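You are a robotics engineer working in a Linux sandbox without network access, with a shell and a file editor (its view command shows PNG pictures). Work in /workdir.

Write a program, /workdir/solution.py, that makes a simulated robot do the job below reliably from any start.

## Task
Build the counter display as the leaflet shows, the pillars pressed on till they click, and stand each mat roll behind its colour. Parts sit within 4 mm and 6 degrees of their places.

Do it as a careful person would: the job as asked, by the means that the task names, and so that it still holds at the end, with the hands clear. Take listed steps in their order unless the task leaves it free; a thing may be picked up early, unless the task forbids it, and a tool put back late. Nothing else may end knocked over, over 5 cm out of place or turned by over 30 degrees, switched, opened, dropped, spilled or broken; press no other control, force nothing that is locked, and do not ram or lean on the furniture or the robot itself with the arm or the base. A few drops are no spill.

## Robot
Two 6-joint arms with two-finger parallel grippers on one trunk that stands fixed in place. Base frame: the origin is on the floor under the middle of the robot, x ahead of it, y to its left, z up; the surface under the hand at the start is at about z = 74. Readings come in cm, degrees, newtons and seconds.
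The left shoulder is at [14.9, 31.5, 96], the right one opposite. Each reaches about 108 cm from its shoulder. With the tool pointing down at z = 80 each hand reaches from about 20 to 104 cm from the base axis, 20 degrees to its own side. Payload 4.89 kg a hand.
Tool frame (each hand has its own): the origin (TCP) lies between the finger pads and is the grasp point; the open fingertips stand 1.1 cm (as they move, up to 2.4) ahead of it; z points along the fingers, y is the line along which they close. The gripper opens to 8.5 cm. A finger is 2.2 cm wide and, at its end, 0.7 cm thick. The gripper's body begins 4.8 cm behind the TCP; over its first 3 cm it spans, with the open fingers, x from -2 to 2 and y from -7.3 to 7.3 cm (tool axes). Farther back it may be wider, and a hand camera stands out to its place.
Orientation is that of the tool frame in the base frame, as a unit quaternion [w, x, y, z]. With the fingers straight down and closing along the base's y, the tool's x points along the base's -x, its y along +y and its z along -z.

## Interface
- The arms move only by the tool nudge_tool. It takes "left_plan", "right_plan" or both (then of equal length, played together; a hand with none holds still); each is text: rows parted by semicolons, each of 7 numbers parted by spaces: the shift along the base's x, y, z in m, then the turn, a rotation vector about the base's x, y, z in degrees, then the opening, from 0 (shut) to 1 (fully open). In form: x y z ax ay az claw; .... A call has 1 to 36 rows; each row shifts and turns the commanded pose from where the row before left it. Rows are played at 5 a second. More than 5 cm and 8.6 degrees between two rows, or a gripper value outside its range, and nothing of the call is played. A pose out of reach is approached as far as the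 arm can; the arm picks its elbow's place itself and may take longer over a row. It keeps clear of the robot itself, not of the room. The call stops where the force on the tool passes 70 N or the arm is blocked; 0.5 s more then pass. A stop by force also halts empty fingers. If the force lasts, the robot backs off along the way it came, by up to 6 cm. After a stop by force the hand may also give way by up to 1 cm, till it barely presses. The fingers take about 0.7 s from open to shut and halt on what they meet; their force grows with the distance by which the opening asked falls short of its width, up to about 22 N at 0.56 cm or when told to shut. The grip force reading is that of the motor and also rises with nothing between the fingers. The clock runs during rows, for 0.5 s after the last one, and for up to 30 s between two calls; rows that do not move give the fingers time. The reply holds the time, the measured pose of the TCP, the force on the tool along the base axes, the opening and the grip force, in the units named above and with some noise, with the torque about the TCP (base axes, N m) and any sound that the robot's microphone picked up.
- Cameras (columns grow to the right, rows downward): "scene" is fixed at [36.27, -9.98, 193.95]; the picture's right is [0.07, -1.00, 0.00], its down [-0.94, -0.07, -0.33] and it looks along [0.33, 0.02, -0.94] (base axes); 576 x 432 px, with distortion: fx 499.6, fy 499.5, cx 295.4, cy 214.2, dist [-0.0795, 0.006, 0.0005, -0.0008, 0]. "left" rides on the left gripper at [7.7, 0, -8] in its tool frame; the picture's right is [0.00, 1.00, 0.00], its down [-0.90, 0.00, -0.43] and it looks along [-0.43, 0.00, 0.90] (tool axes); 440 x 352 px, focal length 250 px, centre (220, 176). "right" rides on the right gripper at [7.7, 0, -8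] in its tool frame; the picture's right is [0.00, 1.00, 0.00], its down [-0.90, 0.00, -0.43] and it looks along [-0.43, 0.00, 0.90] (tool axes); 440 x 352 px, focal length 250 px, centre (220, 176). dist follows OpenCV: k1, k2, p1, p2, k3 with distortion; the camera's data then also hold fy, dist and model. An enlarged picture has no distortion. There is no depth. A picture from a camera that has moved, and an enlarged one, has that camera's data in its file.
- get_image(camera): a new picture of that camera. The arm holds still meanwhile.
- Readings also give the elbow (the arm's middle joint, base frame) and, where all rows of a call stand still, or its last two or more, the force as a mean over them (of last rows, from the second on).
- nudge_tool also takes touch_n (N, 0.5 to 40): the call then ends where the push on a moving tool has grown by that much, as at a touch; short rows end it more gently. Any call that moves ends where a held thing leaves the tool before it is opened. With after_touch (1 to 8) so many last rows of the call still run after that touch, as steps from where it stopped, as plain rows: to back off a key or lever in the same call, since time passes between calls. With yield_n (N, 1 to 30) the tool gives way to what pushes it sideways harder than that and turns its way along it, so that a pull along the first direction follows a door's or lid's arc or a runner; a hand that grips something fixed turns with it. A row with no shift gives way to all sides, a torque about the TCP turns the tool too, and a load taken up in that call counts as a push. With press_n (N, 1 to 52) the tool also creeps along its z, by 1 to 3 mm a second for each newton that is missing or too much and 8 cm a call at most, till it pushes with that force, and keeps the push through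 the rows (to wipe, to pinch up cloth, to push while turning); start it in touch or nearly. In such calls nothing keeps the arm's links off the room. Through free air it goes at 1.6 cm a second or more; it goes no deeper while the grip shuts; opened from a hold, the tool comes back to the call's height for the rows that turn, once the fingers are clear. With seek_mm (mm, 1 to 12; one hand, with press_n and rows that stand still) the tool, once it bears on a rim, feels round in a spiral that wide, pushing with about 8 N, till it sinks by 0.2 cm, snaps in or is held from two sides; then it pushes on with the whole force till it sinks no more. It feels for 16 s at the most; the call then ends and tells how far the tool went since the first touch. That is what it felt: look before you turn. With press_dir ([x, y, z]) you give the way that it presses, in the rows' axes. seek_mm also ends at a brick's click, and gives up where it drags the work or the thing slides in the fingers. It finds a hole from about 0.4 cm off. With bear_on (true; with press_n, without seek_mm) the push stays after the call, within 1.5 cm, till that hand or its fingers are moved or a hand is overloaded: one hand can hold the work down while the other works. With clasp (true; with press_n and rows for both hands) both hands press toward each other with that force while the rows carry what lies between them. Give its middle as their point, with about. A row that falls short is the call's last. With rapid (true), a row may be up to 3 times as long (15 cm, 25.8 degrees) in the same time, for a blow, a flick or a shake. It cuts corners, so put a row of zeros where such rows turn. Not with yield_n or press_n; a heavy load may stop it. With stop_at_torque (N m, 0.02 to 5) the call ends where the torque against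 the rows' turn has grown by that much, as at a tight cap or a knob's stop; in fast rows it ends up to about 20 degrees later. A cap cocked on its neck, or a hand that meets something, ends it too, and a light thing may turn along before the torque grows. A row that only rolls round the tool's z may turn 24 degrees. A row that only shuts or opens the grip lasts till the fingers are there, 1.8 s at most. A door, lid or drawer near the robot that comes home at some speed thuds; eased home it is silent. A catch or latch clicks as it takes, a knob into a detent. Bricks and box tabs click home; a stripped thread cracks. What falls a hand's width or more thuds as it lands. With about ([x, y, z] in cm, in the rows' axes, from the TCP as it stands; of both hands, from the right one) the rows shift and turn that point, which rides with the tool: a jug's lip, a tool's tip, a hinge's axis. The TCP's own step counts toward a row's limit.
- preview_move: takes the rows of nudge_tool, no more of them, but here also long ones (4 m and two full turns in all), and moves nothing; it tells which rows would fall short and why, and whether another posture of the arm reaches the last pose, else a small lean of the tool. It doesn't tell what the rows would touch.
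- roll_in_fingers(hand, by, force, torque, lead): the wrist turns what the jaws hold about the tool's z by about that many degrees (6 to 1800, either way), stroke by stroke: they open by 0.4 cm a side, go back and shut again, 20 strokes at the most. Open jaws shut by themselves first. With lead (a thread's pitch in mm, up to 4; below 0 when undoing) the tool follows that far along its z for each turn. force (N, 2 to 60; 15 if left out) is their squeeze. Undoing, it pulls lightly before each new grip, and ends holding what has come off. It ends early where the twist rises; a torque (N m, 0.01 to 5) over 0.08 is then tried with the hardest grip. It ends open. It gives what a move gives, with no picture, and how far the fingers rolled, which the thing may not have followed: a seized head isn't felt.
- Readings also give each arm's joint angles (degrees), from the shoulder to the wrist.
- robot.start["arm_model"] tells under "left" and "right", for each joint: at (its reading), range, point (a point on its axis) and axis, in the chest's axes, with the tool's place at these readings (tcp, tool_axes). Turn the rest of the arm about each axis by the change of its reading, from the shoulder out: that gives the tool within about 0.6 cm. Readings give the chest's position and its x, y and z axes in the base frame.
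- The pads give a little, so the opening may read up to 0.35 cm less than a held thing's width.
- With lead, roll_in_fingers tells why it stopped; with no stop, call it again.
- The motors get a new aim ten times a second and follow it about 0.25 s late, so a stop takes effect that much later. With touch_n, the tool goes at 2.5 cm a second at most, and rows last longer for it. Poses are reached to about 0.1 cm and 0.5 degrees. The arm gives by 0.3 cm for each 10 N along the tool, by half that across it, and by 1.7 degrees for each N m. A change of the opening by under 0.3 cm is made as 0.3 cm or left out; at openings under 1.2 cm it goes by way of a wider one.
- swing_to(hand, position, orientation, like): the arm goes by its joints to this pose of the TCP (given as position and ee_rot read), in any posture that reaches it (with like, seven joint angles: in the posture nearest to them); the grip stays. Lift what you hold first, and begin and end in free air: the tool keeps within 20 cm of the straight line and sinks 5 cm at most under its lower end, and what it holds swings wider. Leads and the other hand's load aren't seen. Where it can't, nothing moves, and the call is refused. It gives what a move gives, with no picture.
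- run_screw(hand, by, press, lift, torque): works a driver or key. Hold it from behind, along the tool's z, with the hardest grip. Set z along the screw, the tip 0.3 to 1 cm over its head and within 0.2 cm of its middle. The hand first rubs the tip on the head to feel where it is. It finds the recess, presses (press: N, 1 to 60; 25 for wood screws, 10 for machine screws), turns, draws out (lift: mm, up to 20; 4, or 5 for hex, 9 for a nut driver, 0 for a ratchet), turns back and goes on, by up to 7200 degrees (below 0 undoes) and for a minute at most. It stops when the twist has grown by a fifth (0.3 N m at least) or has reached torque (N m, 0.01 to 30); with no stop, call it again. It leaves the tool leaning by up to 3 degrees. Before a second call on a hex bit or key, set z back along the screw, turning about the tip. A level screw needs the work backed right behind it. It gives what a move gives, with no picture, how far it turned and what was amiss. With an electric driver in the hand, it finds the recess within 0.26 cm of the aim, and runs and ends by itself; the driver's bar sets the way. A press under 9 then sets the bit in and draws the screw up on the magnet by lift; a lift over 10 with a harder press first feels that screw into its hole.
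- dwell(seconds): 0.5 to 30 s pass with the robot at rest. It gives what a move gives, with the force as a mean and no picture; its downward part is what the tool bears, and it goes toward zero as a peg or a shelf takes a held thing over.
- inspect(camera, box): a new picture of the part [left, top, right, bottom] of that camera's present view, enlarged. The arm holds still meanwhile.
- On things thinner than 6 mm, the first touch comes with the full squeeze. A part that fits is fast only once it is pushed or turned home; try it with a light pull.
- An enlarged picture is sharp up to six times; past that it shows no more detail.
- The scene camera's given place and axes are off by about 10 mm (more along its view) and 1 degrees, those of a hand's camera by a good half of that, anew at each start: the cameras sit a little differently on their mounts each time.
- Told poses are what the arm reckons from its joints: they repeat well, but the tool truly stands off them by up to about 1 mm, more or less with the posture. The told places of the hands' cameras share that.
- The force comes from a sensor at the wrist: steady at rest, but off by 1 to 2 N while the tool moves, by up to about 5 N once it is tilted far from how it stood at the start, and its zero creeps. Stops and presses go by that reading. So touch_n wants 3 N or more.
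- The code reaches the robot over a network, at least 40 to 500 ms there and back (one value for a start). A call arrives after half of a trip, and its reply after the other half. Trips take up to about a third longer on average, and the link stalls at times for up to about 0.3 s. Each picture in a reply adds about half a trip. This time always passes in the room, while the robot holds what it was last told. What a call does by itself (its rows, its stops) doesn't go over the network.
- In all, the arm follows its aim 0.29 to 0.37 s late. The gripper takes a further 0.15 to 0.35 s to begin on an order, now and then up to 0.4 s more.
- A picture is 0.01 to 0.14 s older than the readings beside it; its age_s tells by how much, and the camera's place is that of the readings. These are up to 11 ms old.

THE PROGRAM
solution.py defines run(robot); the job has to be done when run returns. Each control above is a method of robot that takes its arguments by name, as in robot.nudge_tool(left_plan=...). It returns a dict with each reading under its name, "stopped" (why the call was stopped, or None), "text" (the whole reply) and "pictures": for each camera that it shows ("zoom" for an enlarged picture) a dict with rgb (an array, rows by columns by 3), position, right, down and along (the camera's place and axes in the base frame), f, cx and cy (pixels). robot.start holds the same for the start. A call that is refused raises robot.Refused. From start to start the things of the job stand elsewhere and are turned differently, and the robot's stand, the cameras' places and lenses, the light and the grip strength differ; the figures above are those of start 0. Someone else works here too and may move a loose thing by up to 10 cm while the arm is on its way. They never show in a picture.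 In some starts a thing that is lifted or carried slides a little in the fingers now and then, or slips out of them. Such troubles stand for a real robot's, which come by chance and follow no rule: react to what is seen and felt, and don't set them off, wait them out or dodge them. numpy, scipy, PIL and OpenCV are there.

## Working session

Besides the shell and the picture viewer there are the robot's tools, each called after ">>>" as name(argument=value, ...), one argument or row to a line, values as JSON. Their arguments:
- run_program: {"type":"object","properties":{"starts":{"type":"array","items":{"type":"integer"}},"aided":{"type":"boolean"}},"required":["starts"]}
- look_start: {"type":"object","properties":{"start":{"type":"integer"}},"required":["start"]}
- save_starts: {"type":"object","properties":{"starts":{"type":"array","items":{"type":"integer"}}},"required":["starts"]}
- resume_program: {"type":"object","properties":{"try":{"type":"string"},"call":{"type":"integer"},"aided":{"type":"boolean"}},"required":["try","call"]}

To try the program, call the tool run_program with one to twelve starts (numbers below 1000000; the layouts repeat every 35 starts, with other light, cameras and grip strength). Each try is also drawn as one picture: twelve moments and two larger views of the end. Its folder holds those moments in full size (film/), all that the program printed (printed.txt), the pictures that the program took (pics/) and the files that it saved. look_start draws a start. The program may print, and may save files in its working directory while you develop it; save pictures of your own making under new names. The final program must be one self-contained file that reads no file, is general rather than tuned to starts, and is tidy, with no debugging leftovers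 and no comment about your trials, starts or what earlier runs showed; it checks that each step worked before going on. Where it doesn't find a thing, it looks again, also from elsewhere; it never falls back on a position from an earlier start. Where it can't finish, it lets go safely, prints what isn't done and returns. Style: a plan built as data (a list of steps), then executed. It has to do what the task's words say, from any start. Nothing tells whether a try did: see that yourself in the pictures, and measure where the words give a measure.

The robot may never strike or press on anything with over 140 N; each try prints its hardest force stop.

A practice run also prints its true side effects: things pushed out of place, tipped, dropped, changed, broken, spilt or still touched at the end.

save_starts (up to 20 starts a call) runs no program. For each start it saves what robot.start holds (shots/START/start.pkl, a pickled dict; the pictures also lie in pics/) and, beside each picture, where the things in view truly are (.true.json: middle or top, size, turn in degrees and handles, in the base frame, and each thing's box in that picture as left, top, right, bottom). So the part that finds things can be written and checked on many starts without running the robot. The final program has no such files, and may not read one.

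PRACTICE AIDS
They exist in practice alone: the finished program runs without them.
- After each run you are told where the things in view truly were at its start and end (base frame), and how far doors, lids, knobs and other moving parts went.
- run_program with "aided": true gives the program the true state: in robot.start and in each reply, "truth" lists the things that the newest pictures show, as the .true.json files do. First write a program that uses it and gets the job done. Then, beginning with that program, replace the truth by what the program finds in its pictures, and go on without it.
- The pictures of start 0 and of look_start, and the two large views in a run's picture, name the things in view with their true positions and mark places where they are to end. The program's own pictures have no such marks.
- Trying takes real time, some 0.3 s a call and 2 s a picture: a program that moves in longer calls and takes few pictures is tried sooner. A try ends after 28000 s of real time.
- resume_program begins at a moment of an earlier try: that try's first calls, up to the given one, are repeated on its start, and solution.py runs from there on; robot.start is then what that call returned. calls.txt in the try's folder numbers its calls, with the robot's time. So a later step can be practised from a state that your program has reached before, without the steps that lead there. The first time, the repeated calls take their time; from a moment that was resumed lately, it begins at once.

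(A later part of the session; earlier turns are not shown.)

>>> run_program(
  starts=[54,70,71,72,73,74,75,76,77,78,79,80],
  aided=true,
)

```text
start 54: the program ran to its end; ended at 618 s after 269 calls; force stops 0; side effects: none; picture: runs/038_start54/film.png
truly, at the start (base frame, cm): display base middle [77.9, -12.9, 75.5], turned -177.0 degrees; mat roll middle [76.1, 13.1, 82.1], turned 46.0 degrees; mat roll middle [69.1, 8.9, 82.1], turned 96.0 degrees; header card middle [94.5, 11.4, 83.1], turned -87.0 degrees; mat roll middle [71.9, 20.1, 82.1], turned -104.0 degrees; mat roll middle [74.7, 7.4, 82.1], turned 146.0 degrees; hole deck middle [83.8, -40.3, 75.3], turned -161.0 degrees; mat roll middle [77.6, 18.7, 82.1], turned -54.0 degrees; mat roll middle [70.5, 14.5, 82.1], turned -4.0 degrees; pillar middle [63.9, -26.4, 77.5], turned -97.0 degrees; pillar middle [67.0, -32.8, 77.5], turned -105.0 degrees; pillar middle [73.7, -25.2, 77.5], turned -101.0 degrees; pillar middle [66.1, -46.1, 77.5], turned -56.0 degrees
truly, at the end (base frame, cm): display base middle [77.9, -12.9, 75.5], turned -177.0 degrees; mat roll middle [83.4, -8.3, 82.7], turned 66.0 degrees; mat roll middle [83.7, -14.1, 82.7], turned 69.0 degrees; header card middle [78.1, -18.5, 90.1], turned 3.0 degrees; mat roll middle [77.7, -8.6, 82.7], turned -87.0 degrees; mat roll middle [77.9, -14.4, 82.7], turned 133.0 degrees; hole deck middle [77.9, -12.8, 83.3], turned -177.0 degrees; mat roll middle [71.8, -8.9, 82.7], turned -83.0 degrees; mat roll middle [72.1, -14.7, 82.7], turned -23.0 degrees; pillar middle [88.6, -18.0, 79.6], turned -94.0 degrees; pillar middle [67.8, -19.1, 79.6], turned -102.0 degrees; pillar middle [67.2, -7.8, 79.6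], turned -82.0 degrees
the deck on the pillars: the deck is not where it was
The display is built.

start 70: the program ran to its end; ended at 598 s after 258 calls; force stops 0; side effects: none; picture: runs/038_start70/film.png
truly, at the start (base frame, cm): display base middle [83.1, -6.9, 75.5], turned 144.0 degrees; mat roll middle [73.5, 18.1, 82.1], turned 25.0 degrees; mat roll middle [65.4, 16.7, 82.1], turned 75.0 degrees; header card middle [96.4, 25.0, 83.1], turned -93.0 degrees; mat roll middle [72.1, 26.2, 82.1], turned -125.0 degrees; mat roll middle [70.2, 13.3, 82.1], turned 125.0 degrees; hole deck middle [87.0, -38.2, 75.3], turned 133.0 degrees; mat roll middle [76.9, 22.8, 82.1], turned -75.0 degrees; mat roll middle [68.8, 21.4, 82.1], turned -25.0 degrees; pillar middle [64.3, -16.5, 75.0], turned 0.0 degrees; pillar middle [64.4, -20.5, 77.5], turned -96.0 degrees; pillar middle [67.8, -29.6, 75.0], turned 140.0 degrees; pillar middle [60.7, -27.8, 77.5], turned -93.0 degrees; roll holder middle [71.1, 19.8, 75.6], turned -125.0 degrees
truly, at the end (base frame, cm): display base middle [83.0, -6.9, 75.5], turned 144.0 degrees; mat roll middle [86.8, -11.5, 82.7], turned -58.0 degrees; mat roll middle [90.1, -6.9, 82.7], turned 69.0 degrees; header card middle [79.6, -11.3, 90.1], turned -36.0 degrees; mat roll middle [82.2, -8.1, 82.7], turned -38.0 degrees; mat roll middle [85.6, -3.3, 82.7], turned 117.0 degrees; hole deck middle [83.0, -6.8, 83.3], turned 144.0 degrees; mat roll middle [80.7, 0.1, 82.7], turned -96.0 degrees; mat roll middle [77.3, -4.7, 82.7], turned -46.0 degrees; pillar middle [78.0, 3.9, 79.6], turned -158.0 degrees; pillar middle [88.1, -17.6, 79.6], turned -103.0 degrees; pillar middle [71.3, -5.3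, 79.6], turned -156.0 degrees; pillar middle [94.8, -8.4, 79.6], turned -84.0 degrees
The display is built.

start 71: the program ran to its end; ended at 745 s after 295 calls; force stops 0; side effects: none; picture: runs/038_start71/film.png
truly, at the start (base frame, cm): display base middle [85.3, -6.6, 75.5], turned -83.0 degrees; mat roll middle [86.0, 19.9, 82.1], turned 76.0 degrees; mat roll middle [82.1, 12.7, 82.1], turned 126.0 degrees; header card middle [102.0, 22.4, 83.1], turned -93.0 degrees; mat roll middle [78.8, 23.9, 82.1], turned -74.0 degrees; mat roll middle [87.6, 14.3, 82.1], turned 176.0 degrees; hole deck middle [88.1, -35.9, 75.3], turned 19.0 degrees; mat roll middle [84.4, 25.5, 82.1], turned -24.0 degrees; mat roll middle [80.5, 18.3, 82.1], turned 26.0 degrees; pillar middle [68.6, -20.8, 75.0], turned -139.0 degrees; pillar middle [66.2, -28.1, 77.5], turned -81.0 degrees; pillar middle [70.2, -30.1, 77.5], turned -71.0 degrees; pillar middle [68.9, -40.1, 77.5], turned -72.0 degrees; roll holder middle [83.2, 19.1, 75.6], turned -74.0 degrees; card holder middle [102.0, 22.4, 75.7], turned -93.0 degrees
truly, at the end (base frame, cm): display base middle [85.3, -6.6, 75.5], turned -83.0 degrees; mat roll middle [80.3, -1.3, 82.7], turned 38.0 degrees; mat roll middle [86.1, -0.6, 82.7], turned 103.0 degrees; header card middle [90.9, -6.1, 90.1], turned -83.0 degrees; mat roll middle [86.9, -6.5, 82.7], turned -82.0 degrees; mat roll middle [81.2, -7.2, 82.7], turned -162.0 degrees; hole deck middle [85.2, -6.7, 83.3], turned -83.0 degrees; mat roll middle [87.4, -12.3, 82.7], turned 73.0 degrees; mat roll middle [81.7, -12.9, 82.7], turned 18.0 degrees; pillar middle [80.9, -17.7, 79.6], turned 157.0 degrees; pillar middle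 [89.7, 4.4, 79.6], turned -59.0 degrees; pillar middle [92.2, -16.3, 79.6], turned -64.0 degrees; pillar middle [78.4, 3.0, 79.6], turned -35.0 degrees
the deck on the pillars: the deck is not where it was
The display is built.

start 72: the program ran to its end; ended at 644 s after 253 calls; force stops 0; side effects: none; picture: runs/038_start72/film.png
truly, at the start (base frame, cm): display base middle [79.9, -3.4, 75.5], turned 177.0 degrees; mat roll middle [86.6, 26.5, 82.1], turned 70.0 degrees; mat roll middle [81.8, 19.8, 82.1], turned 120.0 degrees; header card middle [104.3, 24.0, 83.1], turned -92.0 degrees; mat roll middle [79.9, 31.2, 82.1], turned -80.0 degrees; mat roll middle [87.5, 20.8, 82.1], turned 170.0 degrees; hole deck middle [91.8, -26.8, 75.3], turned 91.0 degrees; mat roll middle [85.6, 32.2, 82.1], turned -30.0 degrees; mat roll middle [80.8, 25.5, 82.1], turned 20.0 degrees; pillar middle [71.2, -17.7, 75.0], turned 129.0 degrees; pillar middle [76.4, -29.7, 77.5], turned -123.0 degrees; pillar middle [79.4, -34.6, 77.5], turned -92.0 degrees; pillar middle [66.7, -25.1, 77.5], turned -90.0 degrees
truly, at the end (base frame, cm): display base middle [79.9, -3.4, 75.5], turned 178.0 degrees; mat roll middle [85.8, 0.6, 82.7], turned -39.0 degrees; mat roll middle [85.6, -5.3, 82.7], turned 42.0 degrees; header card middle [79.8, -9.1, 90.1], turned -3.0 degrees; mat roll middle [80.1, 0.7, 82.7], turned -98.0 degrees; mat roll middle [79.8, -4.9, 82.7], turned 158.0 degrees; hole deck middle [79.9, -3.4, 83.3], turned 178.0 degrees; mat roll middle [74.4, 1.1, 82.7], turned -78.0 degrees; mat roll middle [74.1, -4.7, 82.7], turned 4.0 degrees; pillar middle [69.2, -8.7, 79.6], turned -167.0 degrees; pillar middle [90.0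, -9.6, 79.6], turned -110.0 degrees; pillar middle [69.7, 2.7, 79.6], turned -65.0 degrees; pillar middle [90.5, 1.8, 79.6], turned -63.0 degrees
The display is built.

start 73: the program ran to its end; ended at 574 s after 258 calls; force stops 0; side effects: none; picture: runs/038_start73/film.png
truly, at the start (base frame, cm): display base middle [82.8, -5.4, 75.5], turned 42.0 degrees; mat roll middle [75.5, 25.1, 82.1], turned 42.0 degrees; mat roll middle [68.2, 21.3, 82.1], turned 92.0 degrees; header card middle [99.6, 22.1, 83.1], turned -114.0 degrees; mat roll middle [71.7, 32.4, 82.1], turned -108.0 degrees; mat roll middle [73.7, 19.6, 82.1], turned 142.0 degrees; hole deck middle [83.9, -34.5, 75.3], turned -36.0 degrees; mat roll middle [77.2, 30.6, 82.1], turned -58.0 degrees; mat roll middle [70.0, 26.8, 82.1], turned -8.0 degrees; pillar middle [64.0, -10.4, 77.5], turned -86.0 degrees; pillar middle [63.5, -19.8, 77.5], turned -69.0 degrees; pillar middle [66.0, -29.1, 77.5], turned -64.0 degrees; pillar middle [67.0, -35.0, 77.5], turned -80.0 degrees; roll holder middle [72.7, 26.0, 75.6], turned -108.0 degrees; card holder middle [99.6, 22.1, 75.7], turned -114.0 degrees
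truly, at the end (base frame, cm): display base middle [82.8, -5.4, 75.5], turned 42.0 degrees; mat roll middle [77.4, -7.9, 82.7], turned 39.0 degrees; mat roll middle [81.4, -12.4, 82.7], turned 74.0 degrees; header card middle [79.0, -1.2, 90.1], turned -138.0 degrees; mat roll middle [81.8, -4.1, 82.7], turned -111.0 degrees; mat roll middle [85.7, -8.5, 82.7], turned 140.0 degrees; hole deck middle [82.9, -5.4, 83.3], turned 42.0 degrees; mat roll middle [86.1, -0.1, 82.7], turned -16.0 degrees; mat roll middle [90.0, -4.6, 82.7], turned -25.0 degrees; pillar middle [94.4, -2.7, 79.6], turned -74.0 degrees; pillar middle [71.3, -8.1, 79.6], turned -72.0 degrees; pillar middle [86.8, 5.8, 79.6], turned -37.0 degrees; pillar middle [78.9, -16.6, 79.6], turned -68.0 degrees
The display is built.

start 74: the program ran to its end; ended at 642 s after 259 calls; force stops 0; side effects: none; picture: runs/038_start74/film.png
truly, at the start (base frame, cm): display base middle [81.2, -7.6, 75.5], turned 172.0 degrees; mat roll middle [78.9, 14.4, 82.1], turned 51.0 degrees; mat roll middle [72.2, 9.6, 82.1], turned 101.0 degrees; header card middle [96.1, 23.0, 83.1], turned -79.0 degrees; mat roll middle [74.1, 21.0, 82.1], turned -99.0 degrees; mat roll middle [77.9, 8.7, 82.1], turned 151.0 degrees; hole deck middle [83.1, -33.5, 75.3], turned 152.0 degrees; mat roll middle [79.8, 20.1, 82.1], turned -49.0 degrees; mat roll middle [73.2, 15.3, 82.1], turned 1.0 degrees; pillar middle [64.6, -22.0, 75.0], turned 55.0 degrees; pillar middle [66.0, -29.6, 77.5], turned -113.0 degrees; pillar middle [61.8, -29.6, 77.5], turned -99.0 degrees; pillar middle [62.1, -44.0, 77.5], turned -89.0 degrees; roll holder middle [76.0, 14.9, 75.6], turned -99.0 degrees
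truly, at the end (base frame, cm): display base middle [81.2, -7.6, 75.5], turned 172.0 degrees; mat roll middle [87.5, -4.1, 82.7], turned 132.0 degrees; mat roll middle [86.7, -9.9, 82.7], turned 77.0 degrees; header card middle [80.6, -13.2, 90.1], turned -8.0 degrees; mat roll middle [81.9, -3.3, 82.7], turned -93.0 degrees; mat roll middle [81.1, -9.0, 82.7], turned 142.0 degrees; hole deck middle [81.3, -7.6, 83.3], turned 172.0 degrees; mat roll middle [76.1, -2.5, 82.7], turned -100.0 degrees; mat roll middle [75.2, -8.3, 82.7], turned -8.0 degrees; pillar middle [70.2, -11.8, 79.6], turned -174.0 degrees; pillar middle [90.8, -14.7, 79.6], turned -105.0 degrees; pillar middle [71.7, -0.5, 79.6], turned -76.0 degrees; pillar middle [92.3, -3.4, 79.6], turned -52.0 degrees
The display is built.

start 75: the program ran to its end; ended at 604 s after 255 calls; force stops 0; side effects: none; picture: runs/038_start75/film.png
truly, at the start (base frame, cm): display base middle [82.7, 4.9, 75.5], turned 132.0 degrees; mat roll middle [81.0, 37.3, 82.1], turned 71.0 degrees; mat roll middle [76.4, 30.6, 82.1], turned 121.0 degrees; header card middle [99.1, 34.1, 83.1], turned -110.0 degrees; mat roll middle [74.3, 42.0, 82.1], turned -79.0 degrees; mat roll middle [82.1, 31.6, 82.1], turned 171.0 degrees; hole deck middle [79.1, -31.3, 75.3], turned -82.0 degrees; mat roll middle [80.0, 43.0, 82.1], turned -29.0 degrees; mat roll middle [75.3, 36.3, 82.1], turned 21.0 degrees; pillar middle [63.4, -3.7, 75.0], turned -150.0 degrees; pillar middle [68.3, -14.4, 77.5], turned -74.0 degrees; pillar middle [64.2, -22.7, 75.0], turned -171.0 degrees; pillar middle [61.9, -16.4, 77.5], turned -110.0 degrees
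truly, at the end (base frame, cm): display base middle [82.6, 4.9, 75.5], turned 132.0 degrees; mat roll middle [85.3, -0.4, 82.7], turned -173.0 degrees; mat roll middle [89.4, 3.5, 82.7], turned 43.0 degrees; header card middle [78.3, 1.2, 90.1], turned 132.0 degrees; mat roll middle [81.3, 3.8, 82.7], turned -52.0 degrees; mat roll middle [85.6, 7.8, 82.7], turned 152.0 degrees; hole deck middle [82.5, 5.0, 83.3], turned 132.0 degrees; mat roll middle [81.6, 12.1, 82.7], turned -63.0 degrees; mat roll middle [77.4, 8.2, 82.7], turned 17.0 degrees; pillar middle [85.3, -6.6, 79.6], turned 159.0 degrees; pillar middle [79.8, 16.5, 79.6], turned -62.0 degrees; pillar middle [71.4, 8.8, 79.6], turned 162.0 degrees; pillar middle [93.8, 1.0, 79.6], turned -98.0 degrees
The display is built.

start 76: the program ran to its end; ended at 695 s after 274 calls; force stops 0; side effects: none; picture: runs/038_start76/film.png
truly, at the start (base frame, cm): display base middle [77.9, -10.8, 75.5], turned -168.0 degrees; mat roll middle [78.0, 11.0, 82.1], turned 35.0 degrees; mat roll middle [70.3, 8.2, 82.1], turned 85.0 degrees; header card middle [93.6, 23.4, 83.1], turned -101.0 degrees; mat roll middle [75.1, 18.7, 82.1], turned -115.0 degrees; mat roll middle [75.6, 5.8, 82.1], turned 135.0 degrees; hole deck middle [81.7, -45.1, 75.3], turned -74.0 degrees; mat roll middle [80.4, 16.3, 82.1], turned -65.0 degrees; mat roll middle [72.7, 13.4, 82.1], turned -15.0 degrees; pillar middle [62.5, -26.0, 77.5], turned -106.0 degrees; pillar middle [79.1, -25.0, 77.5], turned -78.0 degrees; pillar middle [74.7, -26.6, 77.5], turned -94.0 degrees; pillar middle [62.2, -32.1, 77.5], turned -124.0 degrees
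truly, at the end (base frame, cm): display base middle [77.9, -10.8, 75.5], turned -168.0 degrees; mat roll middle [82.8, -5.5, 82.7], turned -102.0 degrees; mat roll middle [83.9, -11.2, 82.7], turned 82.0 degrees; header card middle [79.1, -16.4, 90.1], turned -168.0 degrees; mat roll middle [77.0, -6.7, 82.7], turned -133.0 degrees; mat roll middle [78.1, -12.4, 82.7], turned 117.0 degrees; hole deck middle [77.9, -10.8, 83.3], turned -168.0 degrees; mat roll middle [71.4, -7.8, 82.7], turned -83.0 degrees; mat roll middle [72.5, -13.5, 82.7], turned -34.0 degrees; pillar middle [66.6, -7.3, 79.6], turned -95.0 degrees; pillar middle [68.9, -18.4, 79.6], turned -66.0 degrees; pillar middle [89.2, -14.3, 79.6], turned -83.0 degrees; pillar middle [86.9, -3.1, 79.6], turned -98.0 degrees
the deck on the pillars: the deck is not where it was
The display is built.

start 77: the program ran to its end; ended at 786 s after 298 calls; force stops 0; side effects: none; picture: runs/038_start77/film.png
truly, at the start (base frame, cm): display base middle [84.8, -2.2, 75.5], turned -9.0 degrees; mat roll middle [76.2, 25.1, 82.1], turned 55.0 degrees; mat roll middle [69.9, 19.9, 82.1], turned 105.0 degrees; header card middle [91.3, 23.5, 83.1], turned -123.0 degrees; mat roll middle [71.0, 31.4, 82.1], turned -95.0 degrees; mat roll middle [75.7, 19.4, 82.1], turned 155.0 degrees; hole deck middle [87.3, -34.3, 75.3], turned -81.0 degrees; mat roll middle [76.7, 30.9, 82.1], turned -45.0 degrees; mat roll middle [70.4, 25.6, 82.1], turned 5.0 degrees; pillar middle [71.9, -14.8, 77.5], turned -72.0 degrees; pillar middle [71.2, -24.9, 75.0], turned 103.0 degrees; pillar middle [66.7, -29.6, 77.5], turned -90.0 degrees; pillar middle [72.4, -32.6, 77.5], turned -102.0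 degrees; roll holder middle [73.3, 25.4, 75.6], turned -95.0 degrees
truly, at the end (base frame, cm): display base middle [84.8, -2.2, 75.5], turned -9.0 degrees; mat roll middle [78.3, -5.4, 82.7], turned 31.0 degrees; mat roll middle [79.2, 0.3, 82.7], turned 66.0 degrees; header card middle [85.6, 3.5, 90.1], turned 171.0 degrees; mat roll middle [84.0, -6.4, 82.7], turned -119.0 degrees; mat roll middle [85.0, -0.5, 82.7], turned -34.0 degrees; hole deck middle [84.8, -2.2, 83.3], turned -9.0 degrees; mat roll middle [90.7, -1.4, 82.7], turned 51.0 degrees; mat roll middle [89.8, -7.3, 82.7], turned -21.0 degrees; pillar middle [75.4, 5.1, 79.6], turned -67.0 degrees; pillar middle [73.6, -6.2, 79.6], turned 115.0 degrees; pillar middle [95.9, 1.9, 79.6], turned -69.0 degrees; pillar middle [94.2, -9.4, 79.6], turned -96.0 degrees
pillar 4 on its stud: the pillar has slipped out of the fingers
the header card in its slot: the card has slipped out of the fingers
The display is built.

start 78: the program ran to its end; ended at 315 s after 119 calls; force stops 0; side effects: none; picture: runs/038_start78/film.png
truly, at the start (base frame, cm): display base middle [74.4, -6.4, 75.5], turned -2.0 degrees; mat roll middle [75.4, 20.4, 82.1], turned 32.0 degrees; mat roll middle [67.6, 18.0, 82.1], turned 82.0 degrees; header card middle [94.5, 25.2, 83.1], turned -126.0 degrees; mat roll middle [73.0, 28.2, 82.1], turned -118.0 degrees; mat roll middle [72.7, 15.3, 82.1], turned 132.0 degrees; hole deck middle [83.0, -35.9, 75.3], turned 159.0 degrees; mat roll middle [78.1, 25.5, 82.1], turned -68.0 degrees; mat roll middle [70.3, 23.1, 82.1], turned -18.0 degrees; pillar middle [77.8, -17.5, 77.5], turned -110.0 degrees; pillar middle [62.2, -24.7,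 77.5], turned -94.0 degrees; pillar middle [61.6, -35.5, 77.5], turned -106.0 degrees; pillar middle [61.2, -31.1, 77.5], turned -100.0 degrees; roll holder middle [72.8, 21.7, 75.6], turned -118.0 degrees
truly, at the end (base frame, cm): display base middle [74.4, -6.4, 75.5], turned -2.0 degrees; mat roll middle [75.4, 20.4, 82.1], turned 32.0 degrees; mat roll middle [67.6, 18.0, 82.1], turned 82.0 degrees; header card middle [94.5, 25.2, 83.1], turned -126.0 degrees; mat roll middle [73.0, 28.2, 82.1], turned -118.0 degrees; mat roll middle [72.7, 15.3, 82.1], turned 132.0 degrees; hole deck middle [83.0, -35.9, 75.3], turned 159.0 degrees; mat roll middle [78.1, 25.5, 82.1], turned -68.0 degrees; mat roll middle [70.3, 23.1, 82.1], turned -18.0 degrees; pillar middle [77.8, -17.5, 77.5], turned -110.0 degrees; pillar middle [62.2, -24.7, 77.5], turned -94.0 degrees; pillar middle [61.6, -35.5, 77.5], turned -106.0 degrees; pillar middle [61.2, -31.1, 77.5], turned -100.0 degrees
looking round: the pictures of the base do not agree
looking round: the pictures of the base do not agree
looking round: the pictures of the base do not agree
gave up on looking round
Not done: everything

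start 79: the program ran to its end; ended at 610 s after 264 calls; force stops 0; side effects: none; picture: runs/038_start79/film.png
truly, at the start (base frame, cm): display base middle [91.1, 15.3, 75.5], turned -2.0 degrees; mat roll middle [89.9, 42.2, 82.1], turned 71.0 degrees; mat roll middle [85.3, 35.4, 82.1], turned 121.0 degrees; header card middle [103.1, 37.5, 83.1], turned -91.0 degrees; mat roll middle [83.1, 46.8, 82.1], turned -79.0 degrees; mat roll middle [91.0, 36.5, 82.1], turned 171.0 degrees; hole deck middle [93.8, -13.7, 75.3], turned 112.0 degrees; mat roll middle [88.8, 47.9, 82.1], turned -29.0 degrees; mat roll middle [84.2, 41.1, 82.1], turned 21.0 degrees; pillar middle [76.8, -0.3, 75.0], turned -152.0 degrees; pillar middle [77.7, -10.6, 77.5], turned -127.0 degrees; pillar middle [77.2, -14.8, 77.5], turned -77.0 degrees; pillar middle [78.6, -25.3, 77.5], turned -66.0 degrees; roll holder middle [87.0, 41.6, 75.6], turned -79.0 degrees
truly, at the end (base frame, cm): display base middle [91.1, 15.3, 75.5], turned -2.0 degrees; mat roll middle [85.4, 17.2, 82.7], turned 9.0 degrees; mat roll middle [85.1, 11.3, 82.7], turned 104.0 degrees; header card middle [91.3, 21.0, 90.1], turned -2.0 degrees; mat roll middle [91.0, 11.1, 82.7], turned -111.0 degrees; mat roll middle [91.2, 17.1, 82.7], turned 79.0 degrees; hole deck middle [91.2, 15.4, 83.3], turned -2.0 degrees; mat roll middle [96.7, 11.0, 82.7], turned -16.0 degrees; mat roll middle [97.1, 16.7, 82.7], turned -71.0 degrees; pillar middle [80.5, 10.0, 79.6], turned 162.0 degrees; pillar middle [101.3, 9.3, 79.6], turned -68.0 degrees; pillar middle [80.9, 21.4, 79.6], turned -48.0 degrees
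The display is built.

start 80: the program ran to its end; ended at 738 s after 301 calls; force stops 0; side effects: none; picture: runs/038_start80/film.png
truly, at the start (base frame, cm): display base middle [85.3, -6.1, 75.5], turned 5.0 degrees; mat roll middle [77.6, 28.5, 82.1], turned 74.0 degrees; mat roll middle [73.4, 21.5, 82.1], turned 124.0 degrees; header card middle [92.9, 32.9, 83.1], turned -119.0 degrees; mat roll middle [70.5, 32.8, 82.1], turned -76.0 degrees; mat roll middle [79.0, 22.9, 82.1], turned 174.0 degrees; hole deck middle [84.9, -34.7, 75.3], turned 62.0 degrees; mat roll middle [76.2, 34.2, 82.1], turned -26.0 degrees; mat roll middle [71.9, 27.1, 82.1], turned 24.0 degrees; pillar middle [66.7, -14.5, 75.0], turned -165.0 degrees; pillar middle [61.3, -19.5, 77.5], turned -73.0 degrees; pillar middle [67.9, -26.1, 75.0], turned 134.0 degrees; pillar middle [61.6, -28.4, 77.5], turned -84.0 degrees
truly, at the end (base frame, cm): display base middle [84.8, -6.2, 75.5], turned 5.0 degrees; mat roll middle [79.3, -10.9, 82.7], turned 47.0 degrees; mat roll middle [78.8, -5.1, 82.7], turned 84.0 degrees; header card middle [84.4, -0.8, 90.1], turned -175.0 degrees; mat roll middle [85.1, -10.5, 82.7], turned -100.0 degrees; mat roll middle [84.6, -4.6, 82.7], turned 164.0 degrees; hole deck middle [84.8, -6.3, 83.3], turned 5.0 degrees; mat roll middle [90.9, -10.0, 82.7], turned 69.0 degrees; mat roll middle [90.4, -4.2, 82.7], turned 14.0 degrees; pillar middle [75.0, -12.8, 79.6], turned 155.0 degrees; pillar middle [95.7, -10.9, 79.6], turned -83.0 degrees; pillar middle [73.9, -1.4, 79.6], turned -164.0 degrees; pillar middle [94.6, 0.4, 79.6], turned -64.0 degrees
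The display is built.
```

```bash
cd /workdir && python3 sm.py 038
```

```text
start54 P1:R15 P2:R15 P3:R15 P4:R15 do:R-0x0(! the deck is not where it was) do:R-15 br:R20 fr:L20 bp:L20 fp:L20 bp:L20 fp:L20 hc:L40(slid0.8/2) 618.0s  | pill0.12/0x4 deck0.10/0x1 roll0.14/0x6 card0.13/0x1 
start70 P1:R15 P2:R15 P3:R45 P4:R45 do:R-0 fr:R20 br:R20 fp:L20 bp:L20 fp:L20 bp:R20 hc:L40 597.7s  | pill0.13/0x4 deck0.10/0x1 roll0.24/0x6 card0.22/0x1 
start71 P1:R15 P2:R15 P3:R15 P4:L45 do:R0L30x0(moved ! the deck is not where it was) do:L30 bp:L30 bp:L20 fp:L20 br:L20 fp:L20 fr:L20 hc:L55 744.5s  | pill0.10/0x4 deck0.14/0x1 roll0.24/0x6 card0.20/0x1 
start72 P1:L15(slid2.1/0) P2:R15 P3:R15 P4:R45 do:R-0 br:L20 fr:L20 bp:L20 fp:L20 bp:L20 fp:L20 hc:L55 644.0s  | pill0.18/0x4 deck0.00/0x1 roll0.18/0x6 card0.10/0x1 
start73 P1:R15 P2:L15 P3:R15 P4:R15 do:R0 fp:R20 fp:R20 fr:R20 bp:L20 bp:L20 br:L20 hc:L55 574.5s  | pill0.10/0x4 deck0.10/0x1 roll0.24/0x6 card0.04/0x1 
start74 P1:R15 P2:R15 P3:R15 P4:R45 do:R-0 br:R20 fr:L20 bp:L20 fp:L20 bp:R20 fp:L20 hc:L20 642.2s  | pill0.11/0x4 deck0.10/0x1 roll0.22/0x6 card0.20/0x1 
start75 P1:L30 P2:R15 P3:L45 P4:L45 do:R-0 fr:L20 br:L20 fp:L20 bp:L20 fp:L20 bp:L20 hc:L55 603.8s  | pill0.11/0x4 deck0.14/0x1 roll0.25/0x6 card0.13/0x1 
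start76 P1:L15 P2:R15 P3:L15 P4:R15 do:R-0x0(! the deck is not where it was) do:R15 br:R20 bp:R20 fr:L20 bp:R20 fp:L20 fp:L20 hc:L40 694.9s  | pill0.15/0x4 deck0.00/0x1 roll0.14/0x6 card0.03/0x1 
start77 P1:R30 P2:R15 P3:R15 P4:R45x0 P4:R55 do:R15 fp:R20 bp:L20 fp:L20 bp:L20 fr:L20 br:L20 hc:L20x0 hc:L0 785.8s  | pill0.13/0x4 deck0.00/0x1 roll0.15/0x6 card0.12/0x1 
start78  314.9s  | pill8.71/0x4 deck31.75/0x1 roll30.45/0x6 card33.41/0x1 
start79 P1:L30 P2:L30 P3:L15 P4:L45 do:R0L0(moved) fp:L20 bp:L20 fp:L20 bp:L20 fr:L20 br:L20 hc:L55 610.1s  | pill0.08/0x4 deck0.14/0x1 roll0.21/0x6 card0.00/0x1 
start80 P1:R30 P2:R15 P3:R45(seek) P4:L45(gone gone seek) do:R0 fp:L30 bp:R20 fp:L20 bp:L20 fr:L20 br:L20 hc:L20 738.3s  | pill0.10/0x4 deck0.10/0x1 roll0.13/0x6 card0.29/2x1 
```

```bash
cd /workdir && wc -l src/*.py && cat src/p5_cell.py && cat runs/038_start78/log.txt | head -60
```

```text
  162 src/p1_geometry.py
  131 src/p2_things.py
  499 src/p3_vision.py
  368 src/p4_motion.py
  210 src/p5_cell.py
  554 src/p6_job.py
 1924 total


# ---------------------------------------------------------------- the workplace

# Poses of the right hand; the left one's are their mirror images.
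PARKED = shift(45, -55, 110) @ DOWN
OVERVIEWS = [shift(60, -25, 113) @ pointing(0, 5), shift(77, -38, 111) @ pointing(90, 0),
             shift(75, -8, 110) @ pointing(-90, 0)]
OTHER_VIEWS = [shift(62, -46, 112) @ pointing(0, 5), shift(86, -24, 112) @ pointing(0, 10, 140),
               shift(66, -4, 112) @ pointing(10, 5)]
LOOSE = ["leaflet", "deck", "card", *COLUMNS, *COLUMNS, "roll holder"] + ["pillar"] * 4


def mirrored(side, pose):
    return MIRROR[side] @ pose @ MIRROR[side]


class Workplace:
    """The two arms and what is known of the things on the table."""

    def __init__(self, robot):
        self.arms = {side: Arm(robot, side) for side in MIRROR}
        self.things = [UNSEEN]
        self.display = []  # the base and the parts that sit on it
        self.table = None  # the outline of the table top, as far as it was seen
        self.tried, self.setbacks = [], 0  # the grips and the troubles of the present step
        self.dice = np.random.default_rng(0)

    def other(self, arm):
        return next(other for other in self.arms.values() if other is not arm)

    def loaded(self):
        return [arm for arm in self.arms.values() if arm.load]

    def all_but(self, *excepted):
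        return [thing for thing in self.things if thing not in excepted]

    def loose(self, kind):
        return [thing for thing in self.all_but(*self.display) if thing.kind == kind]

    def carrier(self):
        """The part of the display that the next parts go into."""
        return next((part for part in self.display if part.kind == "deck"), self.display[0])

    def seat(self, place):
        """A place on the base, told from the carrier."""
        return inv(self.carrier().pose) @ self.display[0].pose @ place

    def marks(self):
        """The parts that show best where the display stands."""
        return self.display if self.carrier().kind == "base" else [self.carrier()]

    def is_over_table(self, thing):
        corners = thing.solids()[0].corners()
        return min(cv2.pointPolygonTest(self.table, corner[:2].tolist(), True) for corner in corners) >= 0

    # ---- moving

    def gaps(self, arm):
        carried, things = arm.carried(), self.all_but(arm.load) + [THE_TABLE]
        other = self.other(arm).balls()
        return lambda tools: clearance(arm.side, tools, carried, things, other)

    def travel(self, arm, goal, opening=None):
        arm.take_way(route(arm.side, arm.tool, goal, self.gaps(arm)), opening)

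    def park(self, arm):
        goal = mirrored(arm.side, PARKED)
        if distance(arm.tool, goal) > 2:
            self.travel(arm, goal)

    def park_both(self):
        """Parks the arms in whichever order leaves each a free way."""
        first, second = self.arms.values()
        try:
            self.park(first)
        except Trouble:
            self.park(second)
            self.park(first)
        self.park(second)

    def rise(self, arm, height):
        """Goes straight up by so much, or as far as that is free."""
        way = straight(arm.tool, shift(z=height) @ arm.tool)
        gaps = self.gaps(arm)([arm.tool] + way)
        free = np.logical_and.accumulate(gaps[1:] > min(gaps[0] - 0.1, 1.0))
        if free.any():
            arm.go(way[free.sum() - 1])

    def take_turn(self, side):
        self.park(self.other(self.arms[side]))
        return self.arms[side]

    # ---- looking

    def view(self, arm, subjects, distances, dislike):
        """Brings the camera to a free viewpoint on these things, the one disliked least."""
        spots = np.array([subject.middle() for subject in subjects])
        tools = np.concatenate([viewpoints(arm.side, spots.mean(0), away) for away in distances])
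        tools = tools[reachable(arm.side, tools)]
        joints, eyes = solve_arm(arm.side, tools)[0], (tools @ CAMERA)[:, :3, 3]
        sights = spots.mean(0) - eyes
        sights /= np.linalg.norm(sights, axis=1, keepdims=True)
        working = self.other(arm).balls()
        solids = [solid for thing in self.all_but(UNSEEN, *subjects) + [THE_TABLE] for solid in thing.solids()]
        solids += [Solid(shift(*ball[:3]), np.full(3, ball[3]), 0, True) for ball in working if ball[3] > 2]
        corners = subjects[0].solids()[0].corners()
        targets = np.vstack([spots, 0.2 * spots[0] + 0.8 * corners[::len(corners) // 8]])
        hidden = np.mean([np.min([s.entry(spot, eyes, 0.7) for s in solids], 0) < 1 for spot in targets], 0)
        effort = np.abs(joints - solve_arm(arm.side, arm.tool)[0]).max(1) / 150
        costs = dislike(sights, joints) + 10 * hidden + np.nan_to_num(effort) + 3 * strain(arm.side, tools)
        costs += self.dice.uniform(0, 2 * self.setbacks, len(costs))  # after a trouble: from elsewhere
        # The other arm may be at work: it needs room to go on downward.
        room = np.vstack([working, working - (0, 0, 6, 0)])
        free = clearance(arm.side, tools, arm.carried(), self.things + [THE_TABLE], room) > 3.5
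        if not free.any():
            raise Trouble("no place to look from")
        self.travel(arm, tools[free][costs[free].argmin()])

    def overview(self, views):
        pictures = {}
        self.park_both()
        for side in MIRROR:
            arm, pictures[side] = self.take_turn(side), []
            for view in views:
                self.travel(arm, mirrored(side, view), None if arm.load else FULL_GAP)
                pictures[side].append(arm.picture())
                pictures[side][-1].blot(arm.balls()[arm.load_rows()], 1.5)
        return pictures

    def calibrate(self):
        """Finds the base and, from pictures of it all round, how the cameras sit on the hands."""
        pictures = self.overview(OVERVIEWS + OTHER_VIEWS * bool(self.setbacks))
        score, base = find_base(pictures.values())
        if score < 0.33:
            raise Trouble("the base is not to be seen")
        for side in ("left", "right"):
            arm = self.take_turn(side)
            for roll in (85, 0, -85, -150):
                self.view(arm, [base], (36, 42),
                          lambda sights, joints: np.abs(joints[:, 5] - roll) / 20 + 4 * sights[:, 2])
                pictures[side].append(arm.picture())
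        every = sum(pictures.values(), [])
        told = {side: pictures[side][0].pose for side in MIRROR}
        adjust_cameras(pictures.values(), [base])
        face_front(base, every)
        score, deck = find("deck", every, [base])
        marks = [base, deck] if score > 0.3 else [base]
        adjust_cameras(pictures.values(), marks, FINE)
        if min(support(own, [base], marks) for own in pictures.values()) < 0.6:
            raise Trouble("the pictures of the base do not agree")
        for side, arm in self.arms.items():
            arm.mount = arm.mount @ inv(told[side]) @ pictures[side][0].pose
            arm.hand_margin = 0.35
        self.display, self.things = [base], [UNSEEN] + marks
        self.table = cv2.convexHull(np.float32(GRID[table_share(every, [], 6) > 0.75]))
        return every

    def survey(self, pictures=None):
        """Brings what is known up to date; looks from elsewhere too if anything is missing."""
        pictures = pictures or sum(self.overview(OVERVIEWS).values(), [])
        if not self.locate(pictures):
            self.things.append(UNSEEN)
            self.locate(pictures + sum(self.overview(OTHER_VIEWS).values(), []))

    def locate(self, pictures):
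        """Keeps the things that are where they were and searches for the rest; True if none lack."""
        held = [arm.load for arm in self.loaded()]
        scene = self.all_but(UNSEEN, *held)
        complete = self.locate_display(pictures, scene)
        if complete:
            self.display = [part for part in self.display if part.kind not in (*COLUMNS, "card")
                            or support(pictures, [part], scene, 0.8 if part.kind == "card" else 0.3) > 0.3]
        known = self.display + held + [
            thing for thing in self.all_but(UNSEEN, *self.display, *held)
            if thing.kind == "card holder" or follow(pictures, [thing], [thing], scene)]
        for number, kind in enumerate(LOOSE):
            if sum(thing.kind == kind for thing in known) <= LOOSE[:number].count(kind):
                thing = look_for(kind, pictures, known, self.setbacks and kind in HANDLING)
                if not thing:
                    complete = False
                    known += self.loose(kind) if kind == "leaflet" else []
                    continue
                known.append(thing)
                if kind == "card" and np.allclose(thing.pose[2, 2:], (1, TABLE_TOP + 1.6)):
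                    known = [other for other in known if other.kind != "card holder"]
                    known.append(Thing("card holder", thing.pose @ shift(z=-1.6)))
        self.things = known
        for thing in self.all_but(*self.display):
            if thing.kind in COLUMNS:
                follow(pictures, [thing], [thing], known)
        return complete

    def locate_display(self, pictures, scene):
        carrier = self.carrier()
        if follow(pictures, self.marks(), self.display, scene):
            return True
        height = carrier.pose[2, 3] - TABLE_TOP
        _, layers, yaws = RESTS[carrier.kind][0]
        rest = shift(z=height), [(level + height, colours) for level, colours in layers], yaws
        held = [arm.load for arm in self.loaded()]
        score, found = find(carrier.kind, pictures, held, [rest])
        if score < 0.15:
            return False
        if carrier.kind == "base":
            face_front(found, pictures)
        motion = found.pose @ inv(carrier.pose)
        for part in self.display:
            part.pose = motion @ part.pose
        return follow(pictures, self.marks(), self.display, self.display + held)
  77.3 #32   !! calibrate Trouble the pictures of the base do not agree
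 192.5 #75   !! calibrate Trouble the pictures of the base do not agree
 306.6 #118  !! calibrate Trouble the pictures of the base do not agree
 306.6 #118 free_hands -> 
 314.9 #119 FINAL card 33.41/0 deck 31.75/0 pill 13.23/0 pill 19.65/0 pill 23.96/0 pill 8.71/0 roll 17.61/0 roll 20.04/0 roll 22.63/0 roll 25.16/0 roll 27.94/0 roll 30.45/0
 314.9 #119 END real 247s cpu 26s pics 54
```

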